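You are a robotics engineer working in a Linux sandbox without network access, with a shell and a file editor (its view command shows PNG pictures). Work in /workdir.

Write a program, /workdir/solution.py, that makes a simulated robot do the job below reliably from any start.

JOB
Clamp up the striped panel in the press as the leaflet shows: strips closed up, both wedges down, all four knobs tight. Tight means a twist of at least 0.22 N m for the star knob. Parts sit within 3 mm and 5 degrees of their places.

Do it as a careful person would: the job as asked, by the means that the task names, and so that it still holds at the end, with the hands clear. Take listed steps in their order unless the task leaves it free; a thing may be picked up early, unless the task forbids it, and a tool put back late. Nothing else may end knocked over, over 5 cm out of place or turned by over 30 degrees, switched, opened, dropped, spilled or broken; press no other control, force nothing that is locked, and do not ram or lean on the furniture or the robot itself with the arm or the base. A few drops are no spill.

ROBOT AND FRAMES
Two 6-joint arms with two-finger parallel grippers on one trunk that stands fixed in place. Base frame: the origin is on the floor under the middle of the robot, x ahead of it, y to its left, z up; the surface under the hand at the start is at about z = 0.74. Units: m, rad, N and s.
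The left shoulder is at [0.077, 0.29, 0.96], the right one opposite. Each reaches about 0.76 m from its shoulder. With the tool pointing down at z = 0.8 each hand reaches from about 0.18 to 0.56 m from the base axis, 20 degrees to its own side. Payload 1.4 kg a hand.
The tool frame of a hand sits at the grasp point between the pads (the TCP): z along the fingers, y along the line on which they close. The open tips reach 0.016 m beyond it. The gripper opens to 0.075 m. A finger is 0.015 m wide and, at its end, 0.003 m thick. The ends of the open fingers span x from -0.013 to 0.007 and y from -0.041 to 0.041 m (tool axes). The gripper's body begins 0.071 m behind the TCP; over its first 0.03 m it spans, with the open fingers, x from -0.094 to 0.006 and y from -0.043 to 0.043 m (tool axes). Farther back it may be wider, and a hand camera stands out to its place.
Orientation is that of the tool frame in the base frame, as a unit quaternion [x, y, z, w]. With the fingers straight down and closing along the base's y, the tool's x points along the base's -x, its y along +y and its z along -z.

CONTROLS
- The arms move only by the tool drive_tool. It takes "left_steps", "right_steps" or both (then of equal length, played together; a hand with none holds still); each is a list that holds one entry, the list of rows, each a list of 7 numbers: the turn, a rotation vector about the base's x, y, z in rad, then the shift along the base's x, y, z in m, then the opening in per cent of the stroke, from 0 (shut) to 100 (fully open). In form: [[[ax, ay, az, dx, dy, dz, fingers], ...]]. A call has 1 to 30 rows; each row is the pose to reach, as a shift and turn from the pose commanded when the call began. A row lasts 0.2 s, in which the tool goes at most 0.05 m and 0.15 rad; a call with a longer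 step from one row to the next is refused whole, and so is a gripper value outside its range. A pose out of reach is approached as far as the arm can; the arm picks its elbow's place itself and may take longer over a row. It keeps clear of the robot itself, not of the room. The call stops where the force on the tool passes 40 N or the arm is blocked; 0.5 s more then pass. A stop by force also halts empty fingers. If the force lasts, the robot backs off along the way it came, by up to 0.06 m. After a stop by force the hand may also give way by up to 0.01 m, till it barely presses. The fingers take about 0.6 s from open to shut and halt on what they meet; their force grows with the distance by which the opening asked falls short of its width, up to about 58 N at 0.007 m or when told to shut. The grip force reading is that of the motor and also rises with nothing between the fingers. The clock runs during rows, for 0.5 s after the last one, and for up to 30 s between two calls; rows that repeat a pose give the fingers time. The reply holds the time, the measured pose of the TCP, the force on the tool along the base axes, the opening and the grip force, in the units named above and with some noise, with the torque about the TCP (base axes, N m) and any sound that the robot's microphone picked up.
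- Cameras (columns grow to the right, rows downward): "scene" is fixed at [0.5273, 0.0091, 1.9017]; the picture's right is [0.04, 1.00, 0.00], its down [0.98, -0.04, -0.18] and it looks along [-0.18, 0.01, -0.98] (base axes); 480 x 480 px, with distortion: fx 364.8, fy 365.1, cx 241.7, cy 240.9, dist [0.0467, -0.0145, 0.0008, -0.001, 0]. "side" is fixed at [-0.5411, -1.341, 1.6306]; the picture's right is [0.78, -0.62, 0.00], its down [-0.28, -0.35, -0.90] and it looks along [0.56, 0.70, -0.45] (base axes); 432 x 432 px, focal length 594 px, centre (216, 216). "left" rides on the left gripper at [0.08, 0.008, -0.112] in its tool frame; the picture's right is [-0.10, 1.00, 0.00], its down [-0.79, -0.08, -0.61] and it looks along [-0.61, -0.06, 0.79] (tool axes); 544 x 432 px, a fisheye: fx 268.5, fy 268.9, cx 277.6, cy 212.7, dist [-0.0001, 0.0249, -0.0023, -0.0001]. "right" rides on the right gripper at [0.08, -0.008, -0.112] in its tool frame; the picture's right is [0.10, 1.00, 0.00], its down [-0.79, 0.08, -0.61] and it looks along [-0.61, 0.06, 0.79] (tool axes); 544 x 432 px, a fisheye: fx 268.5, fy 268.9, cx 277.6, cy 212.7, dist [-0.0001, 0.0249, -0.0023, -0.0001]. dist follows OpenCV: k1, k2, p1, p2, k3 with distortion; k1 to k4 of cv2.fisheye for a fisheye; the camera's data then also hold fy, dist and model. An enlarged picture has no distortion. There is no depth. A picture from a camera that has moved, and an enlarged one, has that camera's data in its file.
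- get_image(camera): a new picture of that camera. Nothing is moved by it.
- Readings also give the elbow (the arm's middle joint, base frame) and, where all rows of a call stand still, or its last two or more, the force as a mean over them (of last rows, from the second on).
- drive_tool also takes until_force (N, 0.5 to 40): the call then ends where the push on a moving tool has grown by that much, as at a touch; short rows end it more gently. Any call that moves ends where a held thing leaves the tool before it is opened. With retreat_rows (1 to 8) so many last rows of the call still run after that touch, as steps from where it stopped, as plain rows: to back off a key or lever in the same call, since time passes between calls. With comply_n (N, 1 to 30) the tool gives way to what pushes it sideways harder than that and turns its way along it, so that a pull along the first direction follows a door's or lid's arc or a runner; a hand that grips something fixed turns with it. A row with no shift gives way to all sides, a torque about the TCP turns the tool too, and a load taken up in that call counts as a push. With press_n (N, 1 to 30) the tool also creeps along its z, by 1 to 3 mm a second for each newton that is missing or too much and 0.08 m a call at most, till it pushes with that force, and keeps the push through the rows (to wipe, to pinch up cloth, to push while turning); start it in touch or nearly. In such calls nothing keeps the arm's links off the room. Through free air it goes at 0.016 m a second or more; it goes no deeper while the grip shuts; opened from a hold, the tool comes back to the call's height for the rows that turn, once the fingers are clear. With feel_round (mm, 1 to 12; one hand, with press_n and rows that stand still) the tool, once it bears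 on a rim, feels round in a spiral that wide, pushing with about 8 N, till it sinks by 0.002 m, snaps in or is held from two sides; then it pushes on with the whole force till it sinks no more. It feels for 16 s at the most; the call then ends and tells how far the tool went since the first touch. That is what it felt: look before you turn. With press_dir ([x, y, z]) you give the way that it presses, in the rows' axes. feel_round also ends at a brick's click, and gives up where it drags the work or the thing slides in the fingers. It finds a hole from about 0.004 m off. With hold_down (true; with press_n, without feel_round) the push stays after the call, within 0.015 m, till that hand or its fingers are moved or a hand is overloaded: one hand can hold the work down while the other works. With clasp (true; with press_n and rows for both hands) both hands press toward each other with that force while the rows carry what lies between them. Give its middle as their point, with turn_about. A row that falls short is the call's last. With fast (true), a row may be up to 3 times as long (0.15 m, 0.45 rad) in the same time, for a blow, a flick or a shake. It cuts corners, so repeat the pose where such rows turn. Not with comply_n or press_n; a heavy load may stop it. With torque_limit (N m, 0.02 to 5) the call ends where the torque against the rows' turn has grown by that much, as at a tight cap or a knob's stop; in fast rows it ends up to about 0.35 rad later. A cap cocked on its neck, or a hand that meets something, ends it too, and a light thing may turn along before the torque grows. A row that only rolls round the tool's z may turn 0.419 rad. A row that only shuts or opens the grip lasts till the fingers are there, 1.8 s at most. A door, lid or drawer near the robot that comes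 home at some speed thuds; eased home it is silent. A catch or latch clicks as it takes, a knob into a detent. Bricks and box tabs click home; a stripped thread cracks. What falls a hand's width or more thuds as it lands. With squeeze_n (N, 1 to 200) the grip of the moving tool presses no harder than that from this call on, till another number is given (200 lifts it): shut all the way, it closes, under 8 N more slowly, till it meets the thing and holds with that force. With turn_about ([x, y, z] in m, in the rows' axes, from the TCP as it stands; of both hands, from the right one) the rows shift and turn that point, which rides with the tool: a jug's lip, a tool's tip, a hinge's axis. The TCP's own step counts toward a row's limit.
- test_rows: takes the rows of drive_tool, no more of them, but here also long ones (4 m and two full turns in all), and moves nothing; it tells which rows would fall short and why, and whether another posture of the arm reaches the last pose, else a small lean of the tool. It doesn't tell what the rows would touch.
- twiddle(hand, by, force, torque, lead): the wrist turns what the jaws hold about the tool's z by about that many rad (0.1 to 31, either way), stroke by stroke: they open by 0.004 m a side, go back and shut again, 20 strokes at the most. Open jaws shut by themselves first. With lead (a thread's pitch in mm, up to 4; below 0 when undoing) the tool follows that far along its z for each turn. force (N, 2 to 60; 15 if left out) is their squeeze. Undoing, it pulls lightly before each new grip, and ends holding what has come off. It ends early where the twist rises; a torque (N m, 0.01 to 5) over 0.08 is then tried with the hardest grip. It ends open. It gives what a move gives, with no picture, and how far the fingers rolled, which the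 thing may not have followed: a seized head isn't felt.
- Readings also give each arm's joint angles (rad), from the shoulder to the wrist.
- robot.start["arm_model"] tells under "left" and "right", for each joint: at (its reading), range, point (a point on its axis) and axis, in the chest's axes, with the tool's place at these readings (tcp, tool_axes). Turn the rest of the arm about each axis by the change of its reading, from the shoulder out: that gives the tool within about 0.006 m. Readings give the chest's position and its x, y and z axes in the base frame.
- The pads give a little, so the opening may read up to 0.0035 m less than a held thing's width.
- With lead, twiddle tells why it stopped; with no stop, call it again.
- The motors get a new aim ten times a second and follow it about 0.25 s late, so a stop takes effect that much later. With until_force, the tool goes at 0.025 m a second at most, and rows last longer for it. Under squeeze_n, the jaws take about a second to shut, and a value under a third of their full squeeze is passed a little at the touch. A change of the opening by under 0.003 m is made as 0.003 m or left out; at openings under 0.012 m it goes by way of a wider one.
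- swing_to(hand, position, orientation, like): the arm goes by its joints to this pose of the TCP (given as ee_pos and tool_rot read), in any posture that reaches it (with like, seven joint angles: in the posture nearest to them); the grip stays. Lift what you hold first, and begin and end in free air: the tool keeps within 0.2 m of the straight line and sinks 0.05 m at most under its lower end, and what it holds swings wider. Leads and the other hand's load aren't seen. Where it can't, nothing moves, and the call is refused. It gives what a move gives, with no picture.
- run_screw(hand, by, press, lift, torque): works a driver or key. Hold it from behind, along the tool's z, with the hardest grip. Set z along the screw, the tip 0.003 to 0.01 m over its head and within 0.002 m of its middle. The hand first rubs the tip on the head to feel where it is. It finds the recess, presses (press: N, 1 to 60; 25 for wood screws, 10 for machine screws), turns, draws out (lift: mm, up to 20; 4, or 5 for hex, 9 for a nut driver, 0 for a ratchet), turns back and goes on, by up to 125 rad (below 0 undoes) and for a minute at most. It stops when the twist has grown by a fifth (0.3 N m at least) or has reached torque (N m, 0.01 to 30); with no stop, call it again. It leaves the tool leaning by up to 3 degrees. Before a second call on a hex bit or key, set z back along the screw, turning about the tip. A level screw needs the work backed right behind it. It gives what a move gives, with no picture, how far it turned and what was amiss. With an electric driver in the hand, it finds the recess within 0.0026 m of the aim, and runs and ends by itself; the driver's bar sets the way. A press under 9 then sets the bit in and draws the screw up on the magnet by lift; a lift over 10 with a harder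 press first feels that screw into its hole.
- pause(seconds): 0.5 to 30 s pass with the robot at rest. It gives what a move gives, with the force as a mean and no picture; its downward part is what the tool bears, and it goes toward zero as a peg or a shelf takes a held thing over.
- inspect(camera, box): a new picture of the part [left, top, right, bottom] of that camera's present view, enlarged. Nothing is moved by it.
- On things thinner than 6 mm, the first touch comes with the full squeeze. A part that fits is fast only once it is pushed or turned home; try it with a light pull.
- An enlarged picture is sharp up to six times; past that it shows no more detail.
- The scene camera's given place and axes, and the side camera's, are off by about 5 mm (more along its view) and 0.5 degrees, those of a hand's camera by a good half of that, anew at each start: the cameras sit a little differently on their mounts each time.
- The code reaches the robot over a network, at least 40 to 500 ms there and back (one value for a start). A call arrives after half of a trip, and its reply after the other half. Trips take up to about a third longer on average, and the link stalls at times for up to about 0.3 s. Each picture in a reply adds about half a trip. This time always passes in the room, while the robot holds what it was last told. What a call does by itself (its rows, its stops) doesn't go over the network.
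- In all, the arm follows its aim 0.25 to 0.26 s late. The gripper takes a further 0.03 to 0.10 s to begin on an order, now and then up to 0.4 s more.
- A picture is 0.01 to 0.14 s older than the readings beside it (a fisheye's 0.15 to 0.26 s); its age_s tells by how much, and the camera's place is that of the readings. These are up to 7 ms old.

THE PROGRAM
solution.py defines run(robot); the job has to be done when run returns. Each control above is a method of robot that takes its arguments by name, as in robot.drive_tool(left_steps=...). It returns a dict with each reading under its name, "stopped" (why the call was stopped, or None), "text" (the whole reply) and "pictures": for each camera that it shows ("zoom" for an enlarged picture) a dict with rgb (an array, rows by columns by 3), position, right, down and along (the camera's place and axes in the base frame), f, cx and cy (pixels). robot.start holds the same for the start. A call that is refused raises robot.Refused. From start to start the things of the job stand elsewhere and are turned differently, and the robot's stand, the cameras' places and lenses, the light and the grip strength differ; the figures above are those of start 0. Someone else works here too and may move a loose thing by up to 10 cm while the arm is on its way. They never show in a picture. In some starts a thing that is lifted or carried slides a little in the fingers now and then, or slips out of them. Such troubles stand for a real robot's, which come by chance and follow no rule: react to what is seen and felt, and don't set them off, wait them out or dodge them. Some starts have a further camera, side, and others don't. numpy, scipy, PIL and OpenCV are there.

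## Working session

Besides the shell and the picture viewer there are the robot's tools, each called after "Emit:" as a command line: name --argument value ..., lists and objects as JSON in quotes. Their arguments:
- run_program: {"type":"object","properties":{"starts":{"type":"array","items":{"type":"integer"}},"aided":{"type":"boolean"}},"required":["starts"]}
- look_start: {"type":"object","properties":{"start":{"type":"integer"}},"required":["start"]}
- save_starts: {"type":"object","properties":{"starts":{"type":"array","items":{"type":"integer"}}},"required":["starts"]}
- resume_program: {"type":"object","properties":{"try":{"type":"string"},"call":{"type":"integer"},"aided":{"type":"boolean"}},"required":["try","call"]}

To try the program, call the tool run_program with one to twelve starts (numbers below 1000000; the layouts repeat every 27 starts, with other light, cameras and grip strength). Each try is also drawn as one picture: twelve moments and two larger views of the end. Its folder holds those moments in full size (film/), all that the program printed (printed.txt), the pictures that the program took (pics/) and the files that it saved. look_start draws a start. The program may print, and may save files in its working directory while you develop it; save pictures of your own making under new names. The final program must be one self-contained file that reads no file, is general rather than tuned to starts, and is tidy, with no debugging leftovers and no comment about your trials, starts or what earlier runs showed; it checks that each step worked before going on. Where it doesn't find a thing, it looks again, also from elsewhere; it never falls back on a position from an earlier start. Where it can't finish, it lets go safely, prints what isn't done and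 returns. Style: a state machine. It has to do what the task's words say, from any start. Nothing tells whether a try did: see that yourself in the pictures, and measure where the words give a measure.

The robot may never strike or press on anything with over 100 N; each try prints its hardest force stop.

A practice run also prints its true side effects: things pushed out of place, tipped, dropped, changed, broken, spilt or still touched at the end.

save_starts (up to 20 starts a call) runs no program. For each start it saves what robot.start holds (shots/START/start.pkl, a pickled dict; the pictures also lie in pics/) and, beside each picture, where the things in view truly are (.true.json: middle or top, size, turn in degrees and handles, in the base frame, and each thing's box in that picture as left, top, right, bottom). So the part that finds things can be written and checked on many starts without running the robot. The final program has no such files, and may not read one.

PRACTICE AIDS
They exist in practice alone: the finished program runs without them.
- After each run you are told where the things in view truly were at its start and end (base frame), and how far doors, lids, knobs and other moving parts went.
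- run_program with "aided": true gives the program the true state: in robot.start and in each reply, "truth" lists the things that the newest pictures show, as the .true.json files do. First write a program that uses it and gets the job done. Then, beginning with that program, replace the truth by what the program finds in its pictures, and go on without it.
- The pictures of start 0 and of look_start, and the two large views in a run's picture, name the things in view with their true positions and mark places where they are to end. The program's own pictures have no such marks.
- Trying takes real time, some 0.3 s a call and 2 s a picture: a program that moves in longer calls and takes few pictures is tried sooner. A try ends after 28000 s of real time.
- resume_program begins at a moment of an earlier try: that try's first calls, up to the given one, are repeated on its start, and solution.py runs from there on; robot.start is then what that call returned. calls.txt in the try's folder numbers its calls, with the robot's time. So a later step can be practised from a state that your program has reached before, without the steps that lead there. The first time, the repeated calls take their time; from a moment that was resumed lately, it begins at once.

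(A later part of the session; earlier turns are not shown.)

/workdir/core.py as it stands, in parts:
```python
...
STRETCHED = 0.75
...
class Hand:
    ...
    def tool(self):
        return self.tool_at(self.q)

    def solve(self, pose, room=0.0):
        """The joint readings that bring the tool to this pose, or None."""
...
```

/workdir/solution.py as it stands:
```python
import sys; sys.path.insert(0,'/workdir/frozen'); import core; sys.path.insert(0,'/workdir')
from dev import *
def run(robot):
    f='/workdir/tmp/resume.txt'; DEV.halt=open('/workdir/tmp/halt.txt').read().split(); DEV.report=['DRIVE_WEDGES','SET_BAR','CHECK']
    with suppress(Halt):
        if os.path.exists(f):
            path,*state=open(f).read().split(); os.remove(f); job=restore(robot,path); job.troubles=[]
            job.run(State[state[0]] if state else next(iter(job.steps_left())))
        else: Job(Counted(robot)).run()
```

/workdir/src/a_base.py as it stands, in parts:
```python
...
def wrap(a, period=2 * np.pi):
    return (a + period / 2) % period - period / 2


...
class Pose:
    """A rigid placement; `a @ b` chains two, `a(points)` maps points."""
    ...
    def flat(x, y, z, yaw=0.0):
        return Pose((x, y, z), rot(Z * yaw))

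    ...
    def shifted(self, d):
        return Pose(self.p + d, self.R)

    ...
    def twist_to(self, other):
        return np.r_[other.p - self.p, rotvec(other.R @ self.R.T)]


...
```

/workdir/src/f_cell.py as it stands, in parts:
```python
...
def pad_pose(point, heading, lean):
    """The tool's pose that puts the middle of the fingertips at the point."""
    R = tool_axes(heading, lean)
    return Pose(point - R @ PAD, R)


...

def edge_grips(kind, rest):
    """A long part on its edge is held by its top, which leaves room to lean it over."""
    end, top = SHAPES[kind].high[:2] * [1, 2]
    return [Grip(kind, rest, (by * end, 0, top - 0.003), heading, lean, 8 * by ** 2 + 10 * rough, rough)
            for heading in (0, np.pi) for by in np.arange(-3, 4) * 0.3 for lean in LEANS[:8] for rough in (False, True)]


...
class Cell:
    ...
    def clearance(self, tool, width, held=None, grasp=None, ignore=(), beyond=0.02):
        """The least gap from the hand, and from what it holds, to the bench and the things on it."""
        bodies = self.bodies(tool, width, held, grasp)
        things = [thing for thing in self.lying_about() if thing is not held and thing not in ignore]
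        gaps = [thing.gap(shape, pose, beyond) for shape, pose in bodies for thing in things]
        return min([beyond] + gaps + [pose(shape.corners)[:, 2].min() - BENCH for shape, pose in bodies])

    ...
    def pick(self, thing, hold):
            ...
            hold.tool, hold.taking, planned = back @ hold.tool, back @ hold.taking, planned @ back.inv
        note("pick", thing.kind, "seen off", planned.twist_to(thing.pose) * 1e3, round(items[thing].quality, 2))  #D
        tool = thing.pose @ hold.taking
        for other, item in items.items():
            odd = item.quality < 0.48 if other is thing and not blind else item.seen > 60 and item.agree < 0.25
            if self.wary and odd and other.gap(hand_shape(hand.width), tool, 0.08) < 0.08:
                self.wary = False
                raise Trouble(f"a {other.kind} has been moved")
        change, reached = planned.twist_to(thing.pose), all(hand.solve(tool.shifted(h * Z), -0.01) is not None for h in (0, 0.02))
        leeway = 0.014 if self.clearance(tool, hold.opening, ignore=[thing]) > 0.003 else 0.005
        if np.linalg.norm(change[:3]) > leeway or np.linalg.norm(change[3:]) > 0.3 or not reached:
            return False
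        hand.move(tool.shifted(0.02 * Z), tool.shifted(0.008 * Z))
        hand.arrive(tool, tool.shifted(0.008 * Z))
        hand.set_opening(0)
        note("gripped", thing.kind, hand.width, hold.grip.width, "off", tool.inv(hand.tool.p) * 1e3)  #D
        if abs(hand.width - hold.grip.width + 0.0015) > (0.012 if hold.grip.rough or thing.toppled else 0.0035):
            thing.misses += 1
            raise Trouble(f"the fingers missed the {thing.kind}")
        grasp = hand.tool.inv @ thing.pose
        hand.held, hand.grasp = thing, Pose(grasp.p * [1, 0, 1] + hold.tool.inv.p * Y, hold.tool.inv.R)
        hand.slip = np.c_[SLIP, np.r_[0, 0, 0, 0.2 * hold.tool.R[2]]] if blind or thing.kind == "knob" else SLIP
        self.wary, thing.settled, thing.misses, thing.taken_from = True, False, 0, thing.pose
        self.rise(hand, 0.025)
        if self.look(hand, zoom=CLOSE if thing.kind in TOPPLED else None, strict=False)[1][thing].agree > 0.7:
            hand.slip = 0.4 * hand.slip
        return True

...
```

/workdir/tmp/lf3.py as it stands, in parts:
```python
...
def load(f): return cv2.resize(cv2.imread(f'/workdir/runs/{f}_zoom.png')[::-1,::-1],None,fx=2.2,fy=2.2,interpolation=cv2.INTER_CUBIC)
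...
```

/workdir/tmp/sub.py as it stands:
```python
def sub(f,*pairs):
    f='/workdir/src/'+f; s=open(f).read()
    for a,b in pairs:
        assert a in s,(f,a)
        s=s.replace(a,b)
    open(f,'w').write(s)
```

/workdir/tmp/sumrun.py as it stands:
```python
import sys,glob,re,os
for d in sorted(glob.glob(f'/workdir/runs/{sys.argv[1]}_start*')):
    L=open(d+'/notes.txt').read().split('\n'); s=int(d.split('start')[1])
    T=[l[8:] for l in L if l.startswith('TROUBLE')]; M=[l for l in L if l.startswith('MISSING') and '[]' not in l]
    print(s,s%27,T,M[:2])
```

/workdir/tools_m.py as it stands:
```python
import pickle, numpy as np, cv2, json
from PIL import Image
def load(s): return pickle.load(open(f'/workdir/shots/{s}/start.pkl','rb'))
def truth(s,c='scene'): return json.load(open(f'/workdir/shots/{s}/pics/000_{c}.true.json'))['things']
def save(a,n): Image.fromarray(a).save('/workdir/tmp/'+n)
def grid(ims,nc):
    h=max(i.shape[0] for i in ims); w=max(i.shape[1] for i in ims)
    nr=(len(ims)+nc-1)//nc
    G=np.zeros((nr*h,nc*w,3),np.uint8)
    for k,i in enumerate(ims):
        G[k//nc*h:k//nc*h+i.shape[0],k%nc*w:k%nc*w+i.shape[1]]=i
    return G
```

```bash
cd /workdir; for s in 437 438 441; do echo == $s; grep -v "guess\|^move\|still\|^CALL\|^look\|  pic\|grasp change" runs/065_start$s/notes.txt | cut -c1-260 | awk '/strip 6/{c=1} c' | awk '/STATE SET_BAR/{n++} n<1 || /TRUTH/ {print}' | grep "strip 6\|SITS\|tap\|TRUTH\|wedge in"; done
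```

```text
== 437
strip 6 short 3.0346 slack [4.05 2.34] [2.97 2.51 2.87 2.75 2.76 2.96]
strip 6 short 3.2567 slack [3.59 2.2 ] [3.4  2.63 3.01 2.78 2.85 2.98]
strip 6 short 2.6951 slack [3. 2.] [2.88 2.36 2.59 2.47 2.53 2.43]
strip 6 short 2.4981 slack [3.33 1.76] [2.65 2.36 2.56 2.35 2.56 2.35]
  wedge in [-101.55 -100.28   39.11]
SITS wedge [-0.1, 0.3, 0.0, -3.6, -0.7, -0.1]
SITS wedge [-0.1, 0.3, 0.0, -3.6, -0.7, -0.1]
  wedge in [-100.18  100.23   42.52]
  wedge in [-100.93   99.87   41.15]
SITS wedge [-0.3, 1.3, 0.0, -45.3, -2.2, 0.8]
SITS wedge [-0.3, 1.3, 0.0, -45.3, -2.2, 0.8]
TRUTH  st[89,0,41] st[61,-1,41] st[38,0,41] st[11,-1,41] st[-16,0,41] st[-39,1,41] st[-67,-1,41] we[-98,100,43] we[-100,-99,57]
  tap -1.0 -> 10.6017 [-100.42 -100.81]
  tap 1.0 -> 9.7211 [-100.37 -100.7 ]
  tap 3.0 -> 6.7899 [ -99.94 -100.76]
  tap 4.0 -> 6.7898 [ -99.96 -100.74]
  tap 6.0 -> 4.3624 [ -99.61 -100.55]
  tap -1.0 -> 3.1988 [ -99.39 -100.26]
  tap -0.0403 -> 2.9639 [ -99.36 -100.21]
  tap 0.8488 -> 2.5087 [ -99.3  -100.18]
  tap 1.6014 -> 1.8078 [ -99.2  -100.18]
  tap 2.3014 -> 0.8982 [ -99.08 -100.48]
TRUTH  st[90,0,41] st[62,0,41] st[39,1,41] st[12,0,41] st[-15,0,41] st[-38,1,41] st[-66,-1,41] we[-98,-99,47] we[-98,100,43]
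TRUTH  ba[0,-56,60] st[90,0,41] st[62,0,41] st[39,1,41] st[12,0,41] st[-15,0,41] st[-38,1,41] st[-66,-1,41] we[-98,-99,47] we[-98,100,43]
TRUTH  ba[0,-55,60] ba[0,55,60] kn[121,55,81] kn[121,-55,81] kn[-121,-55,81] kn[-121,55,81] st[90,1,41] st[62,0,41] st[39,1,41] st[12,0,41] st[-15,0,41] st[-38,1,41] st[-66,-1,41] we[-98,-99,46] we[-98,100,43]
== 438
strip 6 short 1.3818 slack [2.56 2.34] [1.38 0.87 1.42 1.35 1.47 1.6 ]
strip 6 short 2.4497 slack [2.33 2.4 ] [1.88 1.29 1.75 1.64 2.08 1.74]
  wedge in [-100.67  -98.96   40.45]
SITS wedge [-0.1, -0.2, 0.0, 10.2, -0.4, -1.0]
SITS wedge [-0.1, -0.2, 0.0, 10.2, -0.4, -1.0]
  wedge in [-100.92   99.02   40.23]
SITS wedge [-0.3, -2.2, 0.0, 23.4, -3.4, 1.7]
SITS wedge [-0.0, 0.4, 0.0, -16.4, -0.8, -0.5]
SITS wedge [-0.0, 0.4, 0.0, -16.4, -0.8, -0.5]
TRUTH  st[89,0,41] st[61,1,41] st[38,1,41] st[11,0,41] st[-16,0,41] st[-39,0,41] st[-67,0,41] we[-98,-99,47] we[-99,100,51]
  tap -1.0 -> -0.9368 [-98.75 -99.37]
  tap -1.0 -> 5.5084 [-99.61  99.94]
  tap 0.6525 -> 2.3792 [-99.26 100.44]
  tap 1.0094 -> 4.1328 [-99.51 100.34]
  tap 2.2492 -> 2.5464 [-99.28 100.51]
  tap 3.0132 -> 1.3184 [-99.1  100.48]
  tap 3.7132 -> 0.6229 [-98.98 100.4 ]
TRUTH  st[90,0,41] st[62,1,41] st[39,1,41] st[12,0,41] st[-15,0,41] st[-38,0,41] st[-66,0,41] we[-98,-99,45] we[-98,100,47]
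TRUTH  ba[1,-55,60] st[90,0,41] st[62,1,41] st[39,1,41] st[12,0,41] st[-15,0,41] st[-38,0,41] st[-66,0,41] we[-98,-99,45] we[-98,100,47]
TRUTH  ba[1,55,60] ba[1,-55,60] kn[121,55,81] kn[121,-55,81] kn[-121,-55,81] kn[-121,55,81] st[90,1,41] st[62,1,41] st[39,1,41] st[12,0,41] st[-15,0,41] st[-38,0,41] st[-66,0,41] we[-98,-99,43] we[-98,100,46]
== 441
strip 6 short 2.4955 slack [3.33 2.79] [2.5  2.   2.43 2.5  2.64 2.71]
strip 6 short 1.8876 slack [2.62 2.43] [2.12 1.84 2.04 2.08 2.16 2.21]
strip 6 short 2.5285 slack [2.6  2.47] [2.31 2.17 2.35 2.31 2.49 2.38]
  wedge in [-101.23  -99.65   38.26]
SITS wedge [0.0, -0.3, 0.0, -0.9, 0.1, 0.0]
SITS wedge [0.0, -0.3, 0.0, -0.9, 0.1, 0.0]
  wedge in [-101.29  100.3    40.17]
SITS wedge [-0.3, -2.0, 0.0, 50.6, -1.2, 3.8]
SITS wedge [-0.0, -0.8, -0.0, 15.2, -0.1, -0.1]
SITS wedge [-0.0, -0.8, -0.0, 15.2, -0.1, -0.1]
TRUTH  st[89,0,41] st[61,1,41] st[38,1,41] st[11,0,41] st[-16,0,41] st[-39,0,41] st[-67,-1,41] we[-98,-99,44] we[-99,100,51]
  tap -1.0 -> 6.1127 [-99.57 100.44]
  tap 0.8338 -> 4.8052 [-99.59 100.65]
  tap -1.0 -> 4.0671 [-99.53 100.74]
  tap 0.2201 -> 4.092 [-99.52 100.74]
  tap 1.4477 -> 4.1333 [-99.47 100.73]
  tap 2.6877 -> 2.1296 [-99.2  100.42]
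  tap 3.0377 -> -0.0128 [-98.87 101.09]
TRUTH  st[90,-1,41] st[62,1,41] st[39,1,41] st[12,0,41] st[-15,-1,41] st[-38,0,41] st[-66,-1,41] we[-98,100,46] we[-98,-99,43]
TRUTH  ba[-1,-55,60] st[90,-1,41] st[62,1,41] st[39,1,41] st[12,0,41] st[-15,-1,41] st[-38,0,41] st[-66,-1,41] we[-98,100,46] we[-98,-99,43]
TRUTH  ba[0,55,60] ba[-1,-55,60] kn[121,-55,81] kn[121,55,81] kn[-121,-55,81] kn[-121,55,81] st[90,0,41] st[62,1,41] st[39,1,41] st[12,0,41] st[-15,-1,41] st[-38,0,41] st[-66,-1,41] we[-98,100,45] we[-98,-99,43]
```

```bash
cd /workdir; python tmp/w4.py 055 057 058 059 061 063 2>/dev/null | grep -o "z \[[^]]*\]" | awk '{print $2, $NF}' | tr -d '[],' | awk '{a[$2]++; if($1<=44) b[$1" -> "$2]++} END{for(k in a) print "end",k,a[k]; for(k in b) print "sunk",k,b[k]}' | sort; grep -n "def report\|def true_things" -A14 dev.py | head -60; ls shots | head -3; python - <<'E'
import json,glob
f=sorted(glob.glob('/workdir/shots/*/pics/*scene*.true.json')+glob.glob('/workdir/shots/*/*scene*.true.json'))[0]
d=json.load(open(f)); print(str(d)[:1500])
E
```

```text
end 42 8
end 43 28
end 44 42
end 45 18
end 46 4
end 47 4
sunk 41 -> 42 1
sunk 43 -> 42 3
sunk 43 -> 43 2
sunk 44 -> 42 1
sunk 44 -> 43 4
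sunk 44 -> 44 1
6:def true_things(T):
7-    out=[]
8-    for t in T:
9-        k=KIND.get(t['name'])
10-        if k: out.append((k,Pose.flat(t['centre'][0],t['centre'][1],t['foot_top_z'][0],np.radians(t['yaw'])+(np.pi/2 if k=='bar' else np.pi/6 if k=='knob' else 0))))
11-    return out
12-def draw(m,k=0,scale=2,crop=None):
13-    v=m.views[k]; im=cv2.resize(v.rgb,None,fx=scale,fy=scale,interpolation=cv2.INTER_CUBIC)
14-    for item,view,P,T,w in m.groups:
15-        if view is v:
16-            for u,w_ in (v.pixels(item.local(P))+.5)*scale-.5:
17-                if 1<=u<im.shape[1]-1 and 0<=w_<im.shape[0]-1: im[max(int(w_+.5)-1,0):int(w_+.5)+1,int(u+.5)-1:int(u+.5)+1]=(0,255,255) if not item.rides else (255,0,255)
18-    return im
19-import os,traceback
20-class Counted:
0
1
10
{'time_s': 0.0, 'things': [{'name': 'wide ash strip', 'centre': [0.506, 0.343, 0.749], 'size': [0.24, 0.036, 0.018], 'yaw': 11.0, 'tilt': 0, 'foot_top_z': [0.74, 0.758], 'box': [336, 256, 371, 336]}, {'name': 'narrow walnut strip', 'centre': [0.342, 0.349, 0.749], 'size': [0.24, 0.028, 0.018], 'yaw': -162.0, 'tilt': 0, 'foot_top_z': [0.74, 0.758], 'box': [332, 207, 368, 280]}, {'name': 'narrow ash strip', 'centre': [0.47, -0.206, 0.749], 'size': [0.24, 0.026, 0.018], 'yaw': -1.0, 'tilt': 0, 'foot_top_z': [0.74, 0.758], 'box': [170, 254, 180, 333]}, {'name': 'wide walnut strip', 'centre': [0.393, -0.263, 0.749], 'size': [0.24, 0.036, 0.018], 'yaw': 3.0, 'tilt': 0, 'foot_top_z': [0.74, 0.758], 'box': [148, 231, 165, 308]}, {'name': 'narrow ash strip', 'centre': [0.452, 0.236, 0.749], 'size': [0.24, 0.026, 0.018], 'yaw': -10.0, 'tilt': 0, 'foot_top_z': [0.74, 0.758], 'box': [308, 243, 324, 319]}, {'name': 'narrow walnut strip', 'centre': [0.419, 0.16, 0.749], 'size': [0.24, 0.028, 0.018], 'yaw': 3.0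, 'tilt': 0, 'foot_top_z': [0.74, 0.758], 'box': [285, 254, 301, 309]}, {'name': 'wide ash strip', 'centre': [0.425, 0.44, 0.749], 'size': [0.24, 0.036, 0.018], 'yaw': 179.0, 'tilt': 0, 'foot_top_z': [0.74, 0.758], 'box': [371, 230, 392, 307]}, {'name': 'press wedge', 'centre': [0.621, -0.441, 0.763], 'size': [0.03, 0.027, 0.046], 'yaw': -93.0, 'tilt': 0, 'foot_top_z': [0.74, 0.786], 'box': [87, 344, 103, 354]}, {'name': 'oak clamping bar', 'centre': [0.467, -0.337, 0.75], 'size': [0.
```

View /workdir/start0/pics/000_scene.png

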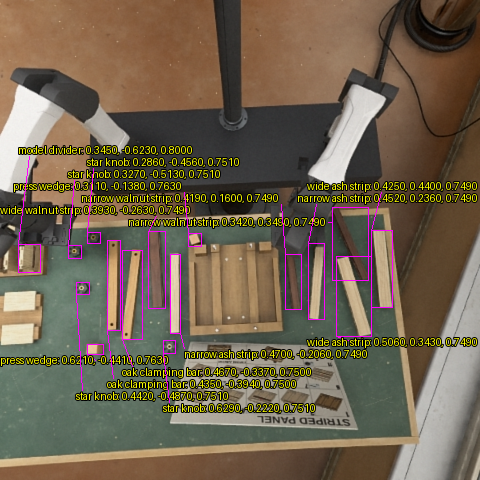

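```bash
cd /workdir; ls start0 start0/pics; python - <<'E'
import json,glob
for f in glob.glob('/workdir/start0/pics/*scene*.json'):
    print(f, open(f).read()[:600])
d=json.load(open(sorted(glob.glob('/workdir/shots/0/pics/*scene*.true.json')+glob.glob('/workdir/shots/0/*scene*.true.json'))[0]))
print([k for k in d]); print([t['name'] for t in d['things']])
E
grep -n "wedge" src/a_base.py; grep -n "def press_shape" -A32 src/a_base.py | head -60; ls tmp/*.py | tr '\n' ' '
```

```text
start0:
pics

start0/pics:
000_left.json
000_left.png
000_right.json
000_right.png
000_scene.json
000_scene.png
000_side.json
000_side.png
/workdir/start0/pics/000_scene.json {"position": [0.5273, 0.0091, 1.9017], "right": [0.044, 0.999, 0.0], "down": [0.9834, -0.0433, -0.1763], "along": [-0.1762, 0.0078, -0.9843], "f": 364.8, "cx": 241.7, "cy": 240.9, "fy": 365.1, "dist": [0.0467, -0.0145, 0.0008, -0.001, 0], "model": "radial", "age_s": 0.074}
['time_s', 'things']
['wide ash strip', 'narrow walnut strip', 'narrow ash strip', 'wide walnut strip', 'narrow ash strip', 'narrow walnut strip', 'wide ash strip', 'press wedge', 'oak clamping bar', 'press wedge', 'oak clamping bar', 'star knob', 'star knob', 'star knob', 'star knob', 'model divider']
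235:def wedge_shape():
261:          "bar": bar_shape(), "wedge": wedge_shape(), "knob": knob_shape()}
205:def press_shape():
206-    boxes = [box(-0.1362, 0.1360, -0.1422, 0.1422, 0, 0.012), box(FENCE_X, 0.1345, -0.1362, 0.1362, 0.012, 0.047)]
207-    curves, studs = [], []
208-    for s in (-1, 1):
209-        block = box(-0.1343, -0.1030, s * 0.0821, s * 0.1182, 0.012, 0.0472)
210-        block[[5, 7], 0] = -0.1085
211-        boxes += [block,
212-                  box(RAIL_END_X, FENCE_X, s * RAIL_Y, s * 0.1362, 0.012, 0.041),
213-                  box(-0.1103, FENCE_X, s * STUD_Y - 0.013, s * STUD_Y + 0.013, 0.012, RUNNER_TOP),
214-                  box(-0.1343, -0.1103, s * STUD_Y - 0.013, s * STUD_Y + 0.013, 0.012, 0.047)]
215-        for e in (-1, 1):
216-            studs.append((e * STUD_X, s * STUD_Y, 0.004, 0.047, STUD_TOP - 0.001))
217-            curves += [loop_samples(ring(e * STUD_X, s * STUD_Y, STUD_TOP, 0.003, 8)),
218-                       loop_samples(ring(e * 0.0902, s * 0.0221, 0.01201, 0.0038, 8))]
219-    return Shape(boxes, curves, studs)
220-
221-
222-def strip_shape(width, tongues=False):
223-    """Along x, standing on z = 0; the width is that of the top face."""
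224-    boxes = [box(-STRIP_HALF, STRIP_HALF, -width / 2, width / 2, 0, STRIP_HEIGHT)]
225-    if tongues:
226-        boxes.append(box(-STRIP_HALF, STRIP_HALF, -width / 2 - TONGUE, width / 2 + TONGUE, 0.006, 0.012))
227-    return Shape(boxes)
228-
229-
230-def bar_shape():
231-    holes = [loop_samples(ring(e * STUD_X, 0, 0.02001, 0.005, 14)) for e in (-1, 1)]
232-    return Shape([box(-0.136, 0.136, -0.013, 0.013, 0, 0.020)], holes)
233-
234-
235-def wedge_shape():
236-    """The upright face looks along +x, the sloping one along -x."""
237-    body = box(-0.0135, 0.0135, -0.015, 0.015, 0, 0.045)
tmp/a1.py tmp/a2.py tmp/a3.py tmp/a4.py tmp/a5.py tmp/a6.py tmp/a7.py tmp/a8.py tmp/a9.py tmp/b1.py tmp/b2.py tmp/b3.py tmp/b4.py tmp/b5.py tmp/b6.py tmp/c1.py tmp/c2.py tmp/exp_top.py tmp/f1.py tmp/f2.py tmp/f3.py tmp/f4.py tmp/f5.py tmp/f6.py tmp/f7.py tmp/final_v7.py tmp/fit1.py tmp/fit2.py tmp/fit3.py tmp/g1.py tmp/g2.py tmp/k1.py tmp/k2.py tmp/k3.py tmp/k4.py tmp/k5.py tmp/k6.py tmp/k7.py tmp/k8.py tmp/k9.py tmp/lead.py tmp/lf.py tmp/lf2.py tmp/lf3.py tmp/main_blind.py tmp/main_dev.py tmp/main_drop.py tmp/main_exp.py tmp/off.py tmp/p1.py tmp/p2.py tmp/p3.py tmp/p4.py tmp/p5.py tmp/p6.py tmp/p7.py tmp/p8.py tmp/r1.py tmp/s1.py tmp/s2.py tmp/s3.py tmp/s4.py tmp/s5.py tmp/s6.py tmp/s7.py tmp/s8.py tmp/slides.py tmp/sub.py tmp/sumrun.py tmp/t1.py tmp/w1.py tmp/w2.py tmp/w3.py tmp/w4.py tmp/wd.py tmp/wr.py tmp/wt.py 
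```

```bash
cd /workdir; for f in runs/05[4-9]_start*/notes.txt runs/06*_start*/notes.txt; do grep -v "guess\|^move\|still\|^CALL\|  pic" $f | grep -A5 "^gripped wedge" | awk -v f=${f:5:12} '/^gripped wedge/{d=$4-$3; if(d>0.003){p=6; print f, $0; next} else p=0} p>0{p--; if($0~/grasp change|retry|TROUBLE/) print "      ",substr($0,1,100)}'; done | head -60; python tmp/sumrun.py 065 | cut -c1-220
```

```text
055_start295 gripped wedge 0.0258 0.0298 off [-0.67  0.3   0.7 ]
         grasp change [ 2.35  0.03 -4.91 91.49 20.94 50.31]
         grasp change [ 0.06 -0.   -0.14 -1.73 -2.15 -0.6 ]
058_start302 gripped wedge 0.0291 0.0392 off [ 9.31 -0.22  2.48]
         retry wedge 0.2971 0.0059
         grasp change [  -9.3    -2.3    11.67 -343.7  -113.74 -271.73]
       TROUBLE the right arm cannot reach
059_start329 gripped wedge 0.029 0.038 off [ 1.94 -0.3   0.04]
         retry wedge 0.2039 0.0061
         grasp change [  -0.73   -2.9     5.94 -240.75   50.32 -167.97]
         grasp change [ -1.19   0.33  -2.01 -22.8   -0.36  -3.53]
063_start425 gripped wedge 0.0 0.03 off [-10.28  -1.92  -9.12]
       TROUBLE the fingers missed the wedge
063_start427 gripped wedge 0.0 0.03 off [0.66 0.14 1.2 ]
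       TROUBLE the fingers missed the wedge
063_start427 gripped wedge 0.0 0.03 off [-0.3   0.64  0.91]
       TROUBLE the fingers missed the wedge
063_start427 gripped wedge 0.0 0.03 off [ 0.08 -0.01  1.24]
       TROUBLE the fingers missed the wedge
063_start427 gripped wedge 0.0 0.03 off [0.36 0.67 1.84]
       TROUBLE the fingers missed the wedge
063_start427 gripped wedge 0.0 0.03 off [ 0.71 -0.37 -1.  ]
       TROUBLE the fingers missed the wedge
063_start427 gripped wedge 0.0 0.03 off [0.02 0.17 0.83]
       TROUBLE the fingers missed the wedge
063_start427 gripped wedge 0.0 0.03 off [1.52 0.52 2.69]
       TROUBLE the fingers missed the wedge
063_start427 gripped wedge 0.0 0.03 off [-0.14  0.41  1.7 ]
       TROUBLE the fingers missed the wedge
063_start430 gripped wedge 0.0259 0.0298 off [6.12 1.94 1.76]
         grasp change [ -0.44   0.17  -2.21 113.12  -1.99  83.78]
         retry wedge 0.4157 0.1343
         grasp change [ -0.3    0.54  -0.16 -29.64 -32.41 -14.85]
065_start436 gripped wedge 0.0258 0.0323 off [-4.52 -1.94  1.16]
         grasp change [   1.5    -0.03   -4.84 -153.52   16.93  -59.27]
         grasp change [ -0.41   0.16   0.51  -2.16 -17.87   3.33]
065_start437 gripped wedge 0.0288 0.0392 off [-2.08 -0.01 -0.57]
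         retry wedge 0.3398 0.0368
         grasp change [  -2.21   -1.53    3.69 -346.69  187.88 -190.14]
       TROUBLE no way to bring a wedge to its place
424 19 ['the narrow ash does not sit right', 'a bar has been moved'] []
426 21 ['the narrow ash is not where it was expected'] []
427 22 [] []
431 26 [] []
436 4 ['the wedge is not where it was expected'] []
437 5 ['no way to bring a wedge to its place', 'the right arm stopped: stopped (right hand): the force on the tool passed its limit at 40 N (the readings are from after the stop); the commanded pose is now the measured o
438 6 ['a narrow walnut has been moved'] []
439 7 [] []
440 8 [] []
441 9 ['a wide walnut has been moved'] []
442 10 ['the wide ash is not where it was expected'] []
443 11 [] []
```

```bash
cd /workdir; grep -v "guess\|^move\|still\|^CALL" runs/065_start424/notes.txt | cut -c1-200 | grep -B16 -A22 -m1 "TROUBLE the narrow ash does not"
```

```text
STATE LAY_STRIP 175 289.9
FETCH narrow ash left lean 0.93  cost 0 0 [0.49 0.18 0.74] 0.0 direct
look left agree 0.8079 cam [-0.69  0.77 -1.13 -2.29 -3.85 -0.63] [('press', 396, 0.7, 0.0), ('wide walnut', 183, 0.9, 0.95), ('wide ash', 78, 0.9, 0.41), ('narrow walnut', 105, 0.95, 1.0), ('narrow as
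  pic 36
pick narrow ash seen off [-0.95  0.46  0.    0.    0.   -2.59] 0.72
gripped narrow ash 0.0253 0.026 off [-1.61 -0.78  1.45]
look left agree 0.7932 cam [0.22 0.27 0.27 0.59 0.56 0.67] [('press', 385, 0.76, 0.0), ('wide walnut', 117, 0.94, 0.98), ('wide ash', 77, 0.91, 0.39), ('narrow walnut', 12, 0.92, 1.0), ('wide ash', 13
  pic 37
  grasp change [-0.6   0.03  0.46 -2.07 -9.09 -1.27]
look left agree 0.8399 cam [-0.02 -0.23 -0.6  -1.85  0.94 -0.69] [('press', 389, 0.77, 0.0), ('wide walnut', 147, 0.75, 0.62), ('narrow walnut', 96, 0.97, 0.99), ('wide ash', 95, 0.96, 0.98), ('narrow
  pic 38
  grasp change [ 0.07 -0.06 -0.03  1.4   0.79 -0.05]
  retry narrow ash 0.1823 0.0339
look left agree 0.8887 cam [-0.41 -0.15  0.47  0.96  0.5   0.32] [('press', 481, 0.88, 0.0), ('wide walnut', 185, 0.78, 0.71), ('narrow walnut', 100, 0.99, 0.98), ('narrow ash', 140, 0.85, 0.62), ('wi
  pic 39
SITS narrow ash [0.2, -0.9, 0.0, 0.0, -0.0, 81.6]
TROUBLE the narrow ash does not sit right
STATE RECOVER 196 327.7
STATE SURVEY 199 329.4
SURVEY [('press', 0), ('leaflet', 0), ('bar', 2.0), ('wide ash', 1.9), ('bar', 1.8), ('narrow walnut', 1.8), ('knob', 1.7), ('knob', 1.7), ('knob', 1.6), ('knob', 1.5), ('wedge', 1.9), ('wedge', 1.9),
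MISSING [] 
STATE LAY_STRIP 213 341.9
FETCH narrow ash right lean 0.15  cost 2.5 0 [ 0.49 -0.08  0.77] 0.0 direct
look right agree 0.9372 cam [ 0.1   0.74  0.34 -0.3   0.08  0.49] [('press', 567, 0.96, 0.0), ('wide ash', 153, 0.93, 0.62), ('narrow walnut', 129, 0.95, 0.69), ('narrow ash', 107, 0.93, 0.33), ('wide
  pic 40
pick narrow ash seen off [ 0.32 -0.12  1.19 -3.08  1.35  0.37] 0.95
gripped narrow ash 0.0253 0.026 off [0.01 1.46 1.53]
look right agree 0.9345 cam [ 0.19  0.19 -0.55  0.47  0.34 -0.45] [('press', 507, 0.94, 0.0), ('wide ash', 142, 0.94, 0.59), ('narrow walnut', 133, 0.98, 0.76), ('narrow ash', 109, 0.96, 0.07), ('wide
  pic 41
  grasp change [-0.58 -0.51  0.62 -2.59 -6.54  3.07]
look right agree 0.9321 cam [ 0.39 -0.97  0.74  0.2  -0.9  -1.45] [('press', 523, 0.92, 0.0), ('wide ash', 141, 0.99, 0.88), ('narrow walnut', 136, 0.97, 0.78), ('narrow ash', 112, 0.99, 0.98), ('wide
  pic 42
  grasp change [ 0.04 -0.01  0.12 -0.    0.94  0.13]
look right agree 0.9339 cam [ 0.05  0.34 -0.29 -0.07  0.07  0.24] [('press', 597, 0.95, 0.0), ('wide ash', 153, 0.95, 0.72), ('narrow walnut', 127, 0.96, 0.75), ('narrow ash', 113, 0.93, 0.61), ('wide
  pic 43
SITS narrow ash [-0.7, -0.2, -0.0, -0.0, -0.0, 9.7]
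STATE CLOSE_STRIP 233 379.8
look right agree 0.937 cam [ 0.13 -0.11  0.45  1.3  -0.83 -1.05] [('press', 797, 0.9, 0.0), ('wide ash', 59, 1.0, 1.0), ('narrow walnut', 63, 0.99, 0.86), ('narrow ash', 81, 1.0, 1.0), ('wide walnut',
  pic 44
```

```bash
cd /workdir/tmp; python - <<'E'
from sub import sub
sub('f_cell.py',
("""        change, reached = planned.twist_to(thing.pose), all(hand.solve(tool.shifted(h * Z), -0.01) is not None for h in (0, 0.02))
        leeway = 0.014 if self.clearance(tool, hold.opening, ignore=[thing]) > 0.003 else 0.005
        if np.linalg.norm(change[:3]) > leeway or np.linalg.norm(change[3:]) > 0.3 or not reached:
            return False
""","""        change, ways = planned.twist_to(thing.pose), [hand.solve(tool.shifted(h * Z), -0.01) for h in (0, 0.02)]
        if any(q is None for q in ways):
            return False
        easy = ways[0][2] > STRETCHED and self.clearance(tool, hold.opening, ignore=[thing]) > 0.003
        if np.linalg.norm(change[:3]) > (0.014 if easy else 0.005) or np.linalg.norm(change[3:]) > 0.3:
            return False
"""),
("""        grasp = hand.tool.inv @ thing.pose
        hand.held""","""        if blind and thing.kind == "wedge" and not thing.toppled:
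            hold.tool = squared(hold.tool, hand.width)
        grasp = hand.tool.inv @ thing.pose
        hand.held"""),
("""def edge_grips(kind, rest):""","""def squared(tool, width):
    \"\"\"The tool's pose on a standing wedge once the jaws, now that far apart, have turned it square.\"\"\"
    jaws = np.arctan2(tool.R[1, 1], tool.R[0, 1]) - np.pi / 2 * (width > 0.0275)
    return Pose.flat(0, 0, 0, -wrap(jaws, np.pi)) @ tool


def edge_grips(kind, rest):"""))
E
cd ..; grep -n "def wrap" -A4 src/a_base.py; ./freeze.sh; python - <<'E'
import sys; sys.path.insert(0,'frozen'); from core import *
for h,w in ((0.5,0.029),(0.9,0.029),(0.9,0.0258),(3.5,0.029),(-1.3,0.0258)):
    t=squared(pad_pose(np.array([0,0,0.043]),h,0.9),w); print(h,w,t.R[:,1],t.R[:,2])
E
grep -n "CALL\|^STATE" runs/065_start437/notes.txt | grep -n "SET_WEDGE"; echo "065_start437/ck_334.pkl" > tmp/resume.txt; echo SET_BAR > tmp/halt.txt
```

```text
28:def wrap(a, period=2 * np.pi):
29-    return (a + period / 2) % period - period / 2
30-
31-
32-def skew(v):
0.5 0.029 [0. 1. 0.] [ 0.78 -0.   -0.62]
0.9 0.029 [0. 1. 0.] [ 0.78 -0.   -0.62]
0.9 0.0258 [-1.  0.  0.] [ 0.    0.78 -0.62]
3.5 0.029 [-0. -1.  0.] [-0.78  0.   -0.62]
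-1.3 0.0258 [1. 0. 0.] [ 0.   -0.78 -0.62]
18:634:STATE SET_WEDGE 284 456.0
19:692:STATE SET_WEDGE 334 519.3
22:965:STATE SET_WEDGE 365 563.5
26:1229:STATE SET_WEDGE 389 603.4
29:1522:STATE SET_WEDGE 436 704.1
32:1840:STATE SET_WEDGE 504 797.6
```

Emit:
resume_program --try "065_start437" --call 334 --aided true

```text
start 437: the program ran to its end; ended at 670 s after 117 calls; force stops 0; side effects: none; picture: runs/066_start437/film.png
truly, at the start (base frame, m): wide ash strip middle [0.42, 0.236, 0.749], turned -1.0 degrees; narrow walnut strip middle [0.445, 0.296, 0.749], turned -176.0 degrees; narrow ash strip middle [0.432, -0.259, 0.749], turned 5.0 degrees; wide walnut strip middle [0.42, -0.328, 0.749], turned -2.0 degrees; narrow ash strip middle [0.432, 0.185, 0.749], turned 0.0 degrees; narrow walnut strip middle [0.386, 0.131, 0.749], turned 5.0 degrees; wide ash strip middle [0.399, 0.391, 0.749], turned 177.0 degrees; press wedge middle [0.599, -0.292, 0.763], turned -133.0 degrees; oak clamping bar middle [0.491, -0.383, 0.75], turned -90.0 degrees; press wedge middle [0.782, -0.308, 0.763], turned 73.0 degrees; oak clamping bar middle [0.422, -0.49, 0.75], turned -79.0 degrees; star knob middle [0.252, -0.235, 0.751], turned -101.0 degrees; star knob middle [0.284, -0.411, 0.751], turned -119.0 degrees; star knob middle [0.368, -0.579, 0.751], turned 47.0 degrees; star knob middle [0.536, -0.577, 0.751], turned -14.0 degrees
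truly, at the end (base frame, m): wide ash strip middle [0.555, -0.07, 0.781], turned -90.0 degrees; narrow walnut strip middle [0.427, -0.069, 0.781], turned 90.0 degrees; narrow ash strip middle [0.504, -0.069, 0.781], turned 90.0 degrees; wide walnut strip middle [0.477, -0.07, 0.781], turned 90.0 degrees; narrow ash strip middle [0.45, -0.07, 0.781], turned -90.0 degrees; narrow walnut strip middle [0.527, -0.07, 0.781], turned 90.0 degrees; wide ash strip middle [0.399, -0.071, 0.781], turned 90.0 degrees; press wedge middle [0.367, -0.169, 0.787], turned -90.0 degrees; oak clamping bar middle [0.491, -0.383, 0.75], turned -90.0 degrees; press wedge middle [0.367, 0.03, 0.783], turned -90.0 degrees; oak clamping bar middle [0.422, -0.49, 0.75], turned -79.0 degrees; star knob middle [0.252, -0.235, 0.751], turned -101.0 degrees; star knob middle [0.284, -0.411, 0.751], turned -119.0 degrees; star knob middle [0.368, -0.579, 0.751], turned 47.0 degrees; star knob middle [0.536, -0.577, 0.751], turned -14.0 degrees; model divider middle [0.345, -0.673, 0.8], turned -90.0 degrees
```

```bash
cd /workdir; grep -v "guess\|still\|^CALL\|^look\|  pic" runs/066_start437/notes.txt | cut -c1-170 | grep -v "^move" | head -60;  grep -v "guess\|still\|^CALL\|^look\|  pic" runs/066_start437/notes.txt | cut -c1-170 | grep -B6 -A6 "wedge in"; grep "strip 6" runs/065_start437/notes.txt
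```

```text
STATE SET_WEDGE 334 519.7
FETCH wedge right lean 1.05 rough cost 0.7772 0 [ 0.79 -0.3   0.74] 0.0 (array([ 0.37, -0.3 ,  0.74]), 0.0)
pick wedge seen off [ 1.02 -0.57  0.    0.    0.   -4.64] 0.74
gripped wedge 0.0288 0.0392 off [ 2.28 -0.02  0.67]
  grasp change [ -2.85  -0.54   4.71  -5.75 -47.37 -15.04]
  grasp change [-1.7   0.22  0.76  7.81  1.83  6.21]
SLOPE right 0.77 0.43 147 turned by 0 [ 0.37 -0.3   0.74]
FETCH wedge right lean 0.0  cost 2.9258 0.4692 [ 0.37 -0.3   0.74] 0.0 direct
pick wedge seen off [-0.19  0.68  0.   -0.    0.    8.4 ] 0.73
gripped wedge 0.029 0.03 off [-1.68  0.11  2.3 ]
  grasp change [ 0.01  0.3  -1.94 -3.07 -9.18  9.58]
  grasp change [ 0.37 -0.06  0.43  0.89 12.41  1.79]
  grasp change [ 0.11 -0.04  0.14  0.62  3.64  1.44]
  wedge miss [0.27 0.55 0.  ] [-0.19 -0.21 -5.28  0.47]
  grasp change [ 0.05  0.07 -0.13 -2.61 -0.36  0.5 ]
  wedge in [-99.45 101.04  40.68]
  retry wedge 0.1728 0.0429
SITS wedge [-0.2, 2.5, -0.0, -74.4, -1.7, -9.9]
SITS wedge [-0.1, -0.4, 0.0, 0.4, -0.7, 0.4]
SITS wedge [-0.1, -0.4, 0.0, 0.4, -0.7, 0.4]
STATE DRIVE_WEDGES 403 619.3
TRUTH  st[89,0,41] st[61,-1,41] st[38,1,41] st[11,-1,41] st[-16,-1,41] st[-39,1,41] st[-67,-1,41] we[-98,100,44] we[-100,-99,57]
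  retry wedge 0.3667 0.2012
  retry wedge 0.5897 0.1874
  tap -1.0 -> 9.3704 [-100.34 -100.14]
  tap 1.0 -> 8.4294 [-100.21 -100.09]
  tap 3.0 -> 8.2053 [-100.2  -100.44]
  tap 5.0 -> 7.5846 [-100.12 -100.56]
  retry wedge 0.4943 0.1768
  tap 7.0 -> 3.1617 [ -99.48 -100.29]
  tap -1.0 -> 2.0018 [ -99.29 -100.29]
  tap -0.3 -> 1.7979 [ -99.27 -100.26]
  tap 0.4 -> 0.893 [ -99.13 -100.17]
STATE SET_BAR 447 663.7
TRUTH  st[90,0,41] st[62,0,41] st[39,1,41] st[12,0,41] st[-15,0,41] st[-38,1,41] st[-66,-1,41] we[-98,-99,47] we[-98,100,43]
TRUTH  st[90,0,41] st[62,0,41] st[39,1,41] st[12,0,41] st[-15,0,41] st[-38,1,41] st[-66,-1,41] we[-98,-99,47] we[-98,100,43]
  grasp change [ 0.37 -0.06  0.43  0.89 12.41  1.79]
move right 3 dq [-1.2   4.45 -7.54  6.76 -1.37 -1.52] dp [ 0.25 -0.24  0.03] F [-3.  -1.2 -1. ] [ 0.04  0.02 -0.01] w 0.029
  grasp change [ 0.11 -0.04  0.14  0.62  3.64  1.44]
  wedge miss [0.27 0.55 0.  ] [-0.19 -0.21 -5.28  0.47]
move right 4 dq [-1.39 -2.3   1.87 -5.7  -3.68 -1.21] dp [0.8  0.76 0.5 ] F [ 1.1 -0.6  2. ] [-0.05  0.06  0.02] w 0.029
  grasp change [ 0.05  0.07 -0.13 -2.61 -0.36  0.5 ]
  wedge in [-99.45 101.04  40.68]
move right 3 dq [-0.13  0.23 11.45 -8.05  0.15 -2.56] dp [-0.82 -1.1  -2.84] F [-3.5 -3.4 -2.3] [ 0.07 -0.07 -0.06] w 0.037
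  retry wedge 0.1728 0.0429
SITS wedge [-0.2, 2.5, -0.0, -74.4, -1.7, -9.9]
move right 5 dq [-0.74  4.83  3.05 -2.38 -1.77  0.78] dp [-0.61 -0.71 -2.73] F [-1.9 -3.8  0.1] [0.06 0.05 0.01] w 0.0439
move right 2 dq [ -0.45  -2.8  -11.76  10.38  -1.87   1.95] dp [1.  1.4 4. ] F [ 0.4 -0.5  1.3] [0.01 0.04 0.02] w 0.0439
move right 4 dq [ 0.62 -4.69 -0.74  1.72  1.43  2.06] dp [0.31 0.5  2.12] F [ 0.7 -0.1  0.7] [ 0.01  0.07 -0.04] w 0.0439
strip 6 short 3.0346 slack [4.05 2.34] [2.97 2.51 2.87 2.75 2.76 2.96]
strip 6 short 3.2567 slack [3.59 2.2 ] [3.4  2.63 3.01 2.78 2.85 2.98]
strip 6 short 2.6951 slack [3. 2.] [2.88 2.36 2.59 2.47 2.53 2.43]
strip 6 short 2.4981 slack [3.33 1.76] [2.65 2.36 2.56 2.35 2.56 2.35]
```

```bash
cd /workdir; for f in runs/06[135]_start*/notes.txt; do echo -n "${f:5:12} "; grep "^strip 5 short" $f | tail -1 | sed 's/.*slack \[\([^]]*\)\].*/(5: \1)/' | tr -s ' ' | tr '\n' ' '; grep "^strip 6 short" $f | sed 's/.*slack \[\([^]]*\)\].*/[\1]/' | tr -s ' ' | tr '\n' ' '; echo; done; python tmp/w4.py 061 063 | awk '{print $1,$2,$4,$8,$(NF-0)}' >/dev/null; python tmp/w4.py 061 063 065 | grep "z \[4[0-7]"
```

```text
061_start412 (5: 4.81 4.09) [4.12 3.6 ] [3.18 2.86] [2.15 2.43] [2.13 2.46] 
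061_start413 (5: 4.88 3.31) [3.45 1.66] [3.04 1.26] [3.12 1.19] 
061_start414 (5: 4.76 4.3 ) [3.61 2.92] [2.55 2.1 ] [2.7 2.18] 
061_start415 (5: 5.23 5.11) [3.76 4.3 ] [3.67 3.73] [2.92 2.95] [3.21 2.94] 
061_start416 (5: 4.83 4.87) [3.78 3.92] [3.35 3.74] [2.57 2.41] [2.59 2.47] 
061_start417 (5: 2.95 2.72) [2.49 2.52] [2.28 2.57] 
061_start418 (5: 5.13 4.28) [4.25 2.81] [3.65 2.75] [3.49 2.52] [3.53 2.36] [1.16 1.3 ] [1.35 1.49] 
061_start419 (5: 5.22 4.6 ) [2.57 2.23] [2.55 2.4 ] 
061_start420 (5: 5.46 4.35) [3.57 2.61] [2.91 2.55] [3.2 2.43] 
061_start421 (5: 4.42 4.57) [1.19 0.63] [1.21 0.72] 
061_start422 (5: 4.78 5.01) [3.34 2.98] [2.32 2.5 ] [2.48 2.55] 
061_start423 (5: 3.31 2.81) [2.36 1.77] [2.32 1.76] 
063_start424 
063_start425 (5: 5.77 5.63) [4.63 2.38] [3.9 2.19] [2.88 1.45] [2.61 1.68] 
063_start426 (5: 5.51 5.56) [4.18 4.01] [3.64 4.24] [3.75 4.18] [3.33 3.71] [2.44 2.46] [2.65 2.6 ] 
063_start427 (5: 5.05 5.07) [4.1 2.92] [3.82 2.67] [3.3 2.6] [2.32 2.1 ] [2.18 2.26] 
063_start428 (5: 5.59 5.57) [4.87 3.83] [4.59 3.71] [4.03 3.46] [2.64 2.91] [2.77 2.83] 
063_start429 (5: 5.56 5.63) [4.41 3.62] [3.96 3.46] [3.26 3.07] [3.35 3.28] 
063_start430 (5: 5.29 5.07) [4.02 3.33] [3.72 3. ] [2.82 3.07] [2.71 3.04] 
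063_start431 (5: 4.32 3.68) [3.29 2.8 ] [3.13 3.08] 
063_start432 (5: 4.87 5.02) [3.9 3.8] [3.76 3.77] [2.99 3.34] [2.6 2.59] [2.46 2.7 ] 
063_start433 (5: 5.67 5.51) [4.49 3.26] [3.42 2.94] [2.9 2.85] [2.91 2.84] 
063_start434 (5: 5.99 6.11) [4.04 3.11] [3.57 3.22] [3.49 3.05] [3.18 3.12] [3.46 3. ] 
063_start435 (5: 3.92 4.94) [2.4 3.21] [2.38 3.29] 
065_start424 (5: 5.09 4.58) [4.76 4.81] [4.23 4.26] [3.43 3.47] [3.16 3.29] [3.3 3.47] 
065_start426 (5: 4.5 3.98) [3.79 3.05] [3.38 2.76] [2.76 2.32] [2.94 2.51] 
065_start427 (5: 4.68 4.68) [3.9 3.59] [3.46 3.77] [3.26 3.23] [3.16 3.54] 
065_start431 (5: 4.68 4.26) [4.23 3.1 ] [3.98 3.48] [3.48 3.25] [3.08 3.01] [3.05 3.02] 
065_start436 (5: 5.21 4.31) [4.97 3.91] [4.42 3.71] [3.86 3.53] [2.34 2.51] [2.49 2.63] 
065_start437 (5: 5.78 4.97) [4.05 2.34] [3.59 2.2 ] [3. 2.] [3.33 1.76] 
065_start438 (5: 3.8 2.88) [2.56 2.34] [2.33 2.4 ] 
065_start439 (5: 3.68 2.23) [3.23 2.28] [3.3 2.21] 
065_start440 (5: 5.05 4.87) [2.56 2.92] [2.84 2.77] 
065_start441 (5: 5.06 4.77) [3.33 2.79] [2.62 2.43] [2.6 2.47] 
065_start442 (5: 5.08 4.18) [3.68 3.44] [3.23 2.98] [3.2 3.01] 
065_start443 (5: 5.65 5.47) [4.49 3.83] [4.21 3.61] [2.84 3.02] [2.78 3.26] 
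061_start412 R slack 2.1 exp 56 z [43, 43, 43, 43] lost 2.0 straighten 1 miss 1 in [[-101.0, -100.8, 38.7]]
061_start412 L slack 2.5 exp 58 z [46, 46, 46, 45] lost 1.9 straighten 1 miss 3 in [[-100.8, 98.1, 39.7]]
061_start413 L slack 1.2 exp 50 z [43, 43, 43, 42] lost 1.1 straighten 1 miss 1 in [[-100.3, 100.4, 40.4]]
061_start416 R slack 2.6 exp 59 z [43, 43, 43, 42] lost 2.5 straighten 4 miss 3 in [[-101.2, -100.7, 40.0]]
061_start417 R slack 2.3 exp 57 z [47, 45, 45, 44] lost 1.5 straighten 0 miss 3 in [[-101.0, -100.4, 38.2]]
061_start418 R slack 1.4 exp 51 z [44, 44, 44, 44] lost 1.1 straighten 0 miss 2 in [[-100.6, -100.0, 39.6]]
061_start418 L slack 1.5 exp 52 z [44, 44, 44, 43] lost 1.2 straighten 0 miss 3 in [[-100.3, 101.5, 42.0]]
061_start421 R slack 1.2 exp 50 z [44, 44, 44, 44, 44, 43] lost 0.9 straighten 0 miss 2 in [[-100.9, -100.5, 40.4]]
061_start421 L slack 0.7 exp 47 z [41, 41, 41, 41, 41, 42] lost 0.9 straighten 1 miss 2 in [[-100.0, 101.1, 40.8]]
063_start425 L slack 1.7 exp 53 z [47, 45, 45, 44] lost 0.9 straighten 0 miss 1 in [[-100.1, 100.4, 40.8]]
065_start437 L slack 1.8 exp 54 z [43, 43, 43, 43] lost 1.6 straighten 0 miss 2 in [[-100.9, 99.9, 41.2]]
065_start438 R slack 2.3 exp 57 z [47, 45, 45, 43] lost 1.6 straighten 0 miss 1 in [[-100.7, -99.0, 40.4]]
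065_start439 R slack 3.3 exp 63 z [47, 46, 46, 45] lost 2.6 straighten 0 miss 4 in [[-101.2, -99.2, 39.1]]
065_start441 R slack 2.6 exp 59 z [44, 43, 43, 43] lost 2.3 straighten 0 miss 2 in [[-101.2, -99.6, 38.3]]
```

```bash
cd /workdir; : > tmp/halt.txt; rm -f tmp/resume.txt; cp -r src tmp/src_v11; cat final.sh; ./final.sh; cp solution.py tmp/final_v11.py; wc solution.py
```

```text
#!/bin/bash
cd /workdir; python mkfinal.py && cp final.py solution.py
used once: ['__call__', '__matmul__']
attrs never read set() | leftovers [] | lines 2298 | longest 155
  2298  14734 120506 solution.py
```

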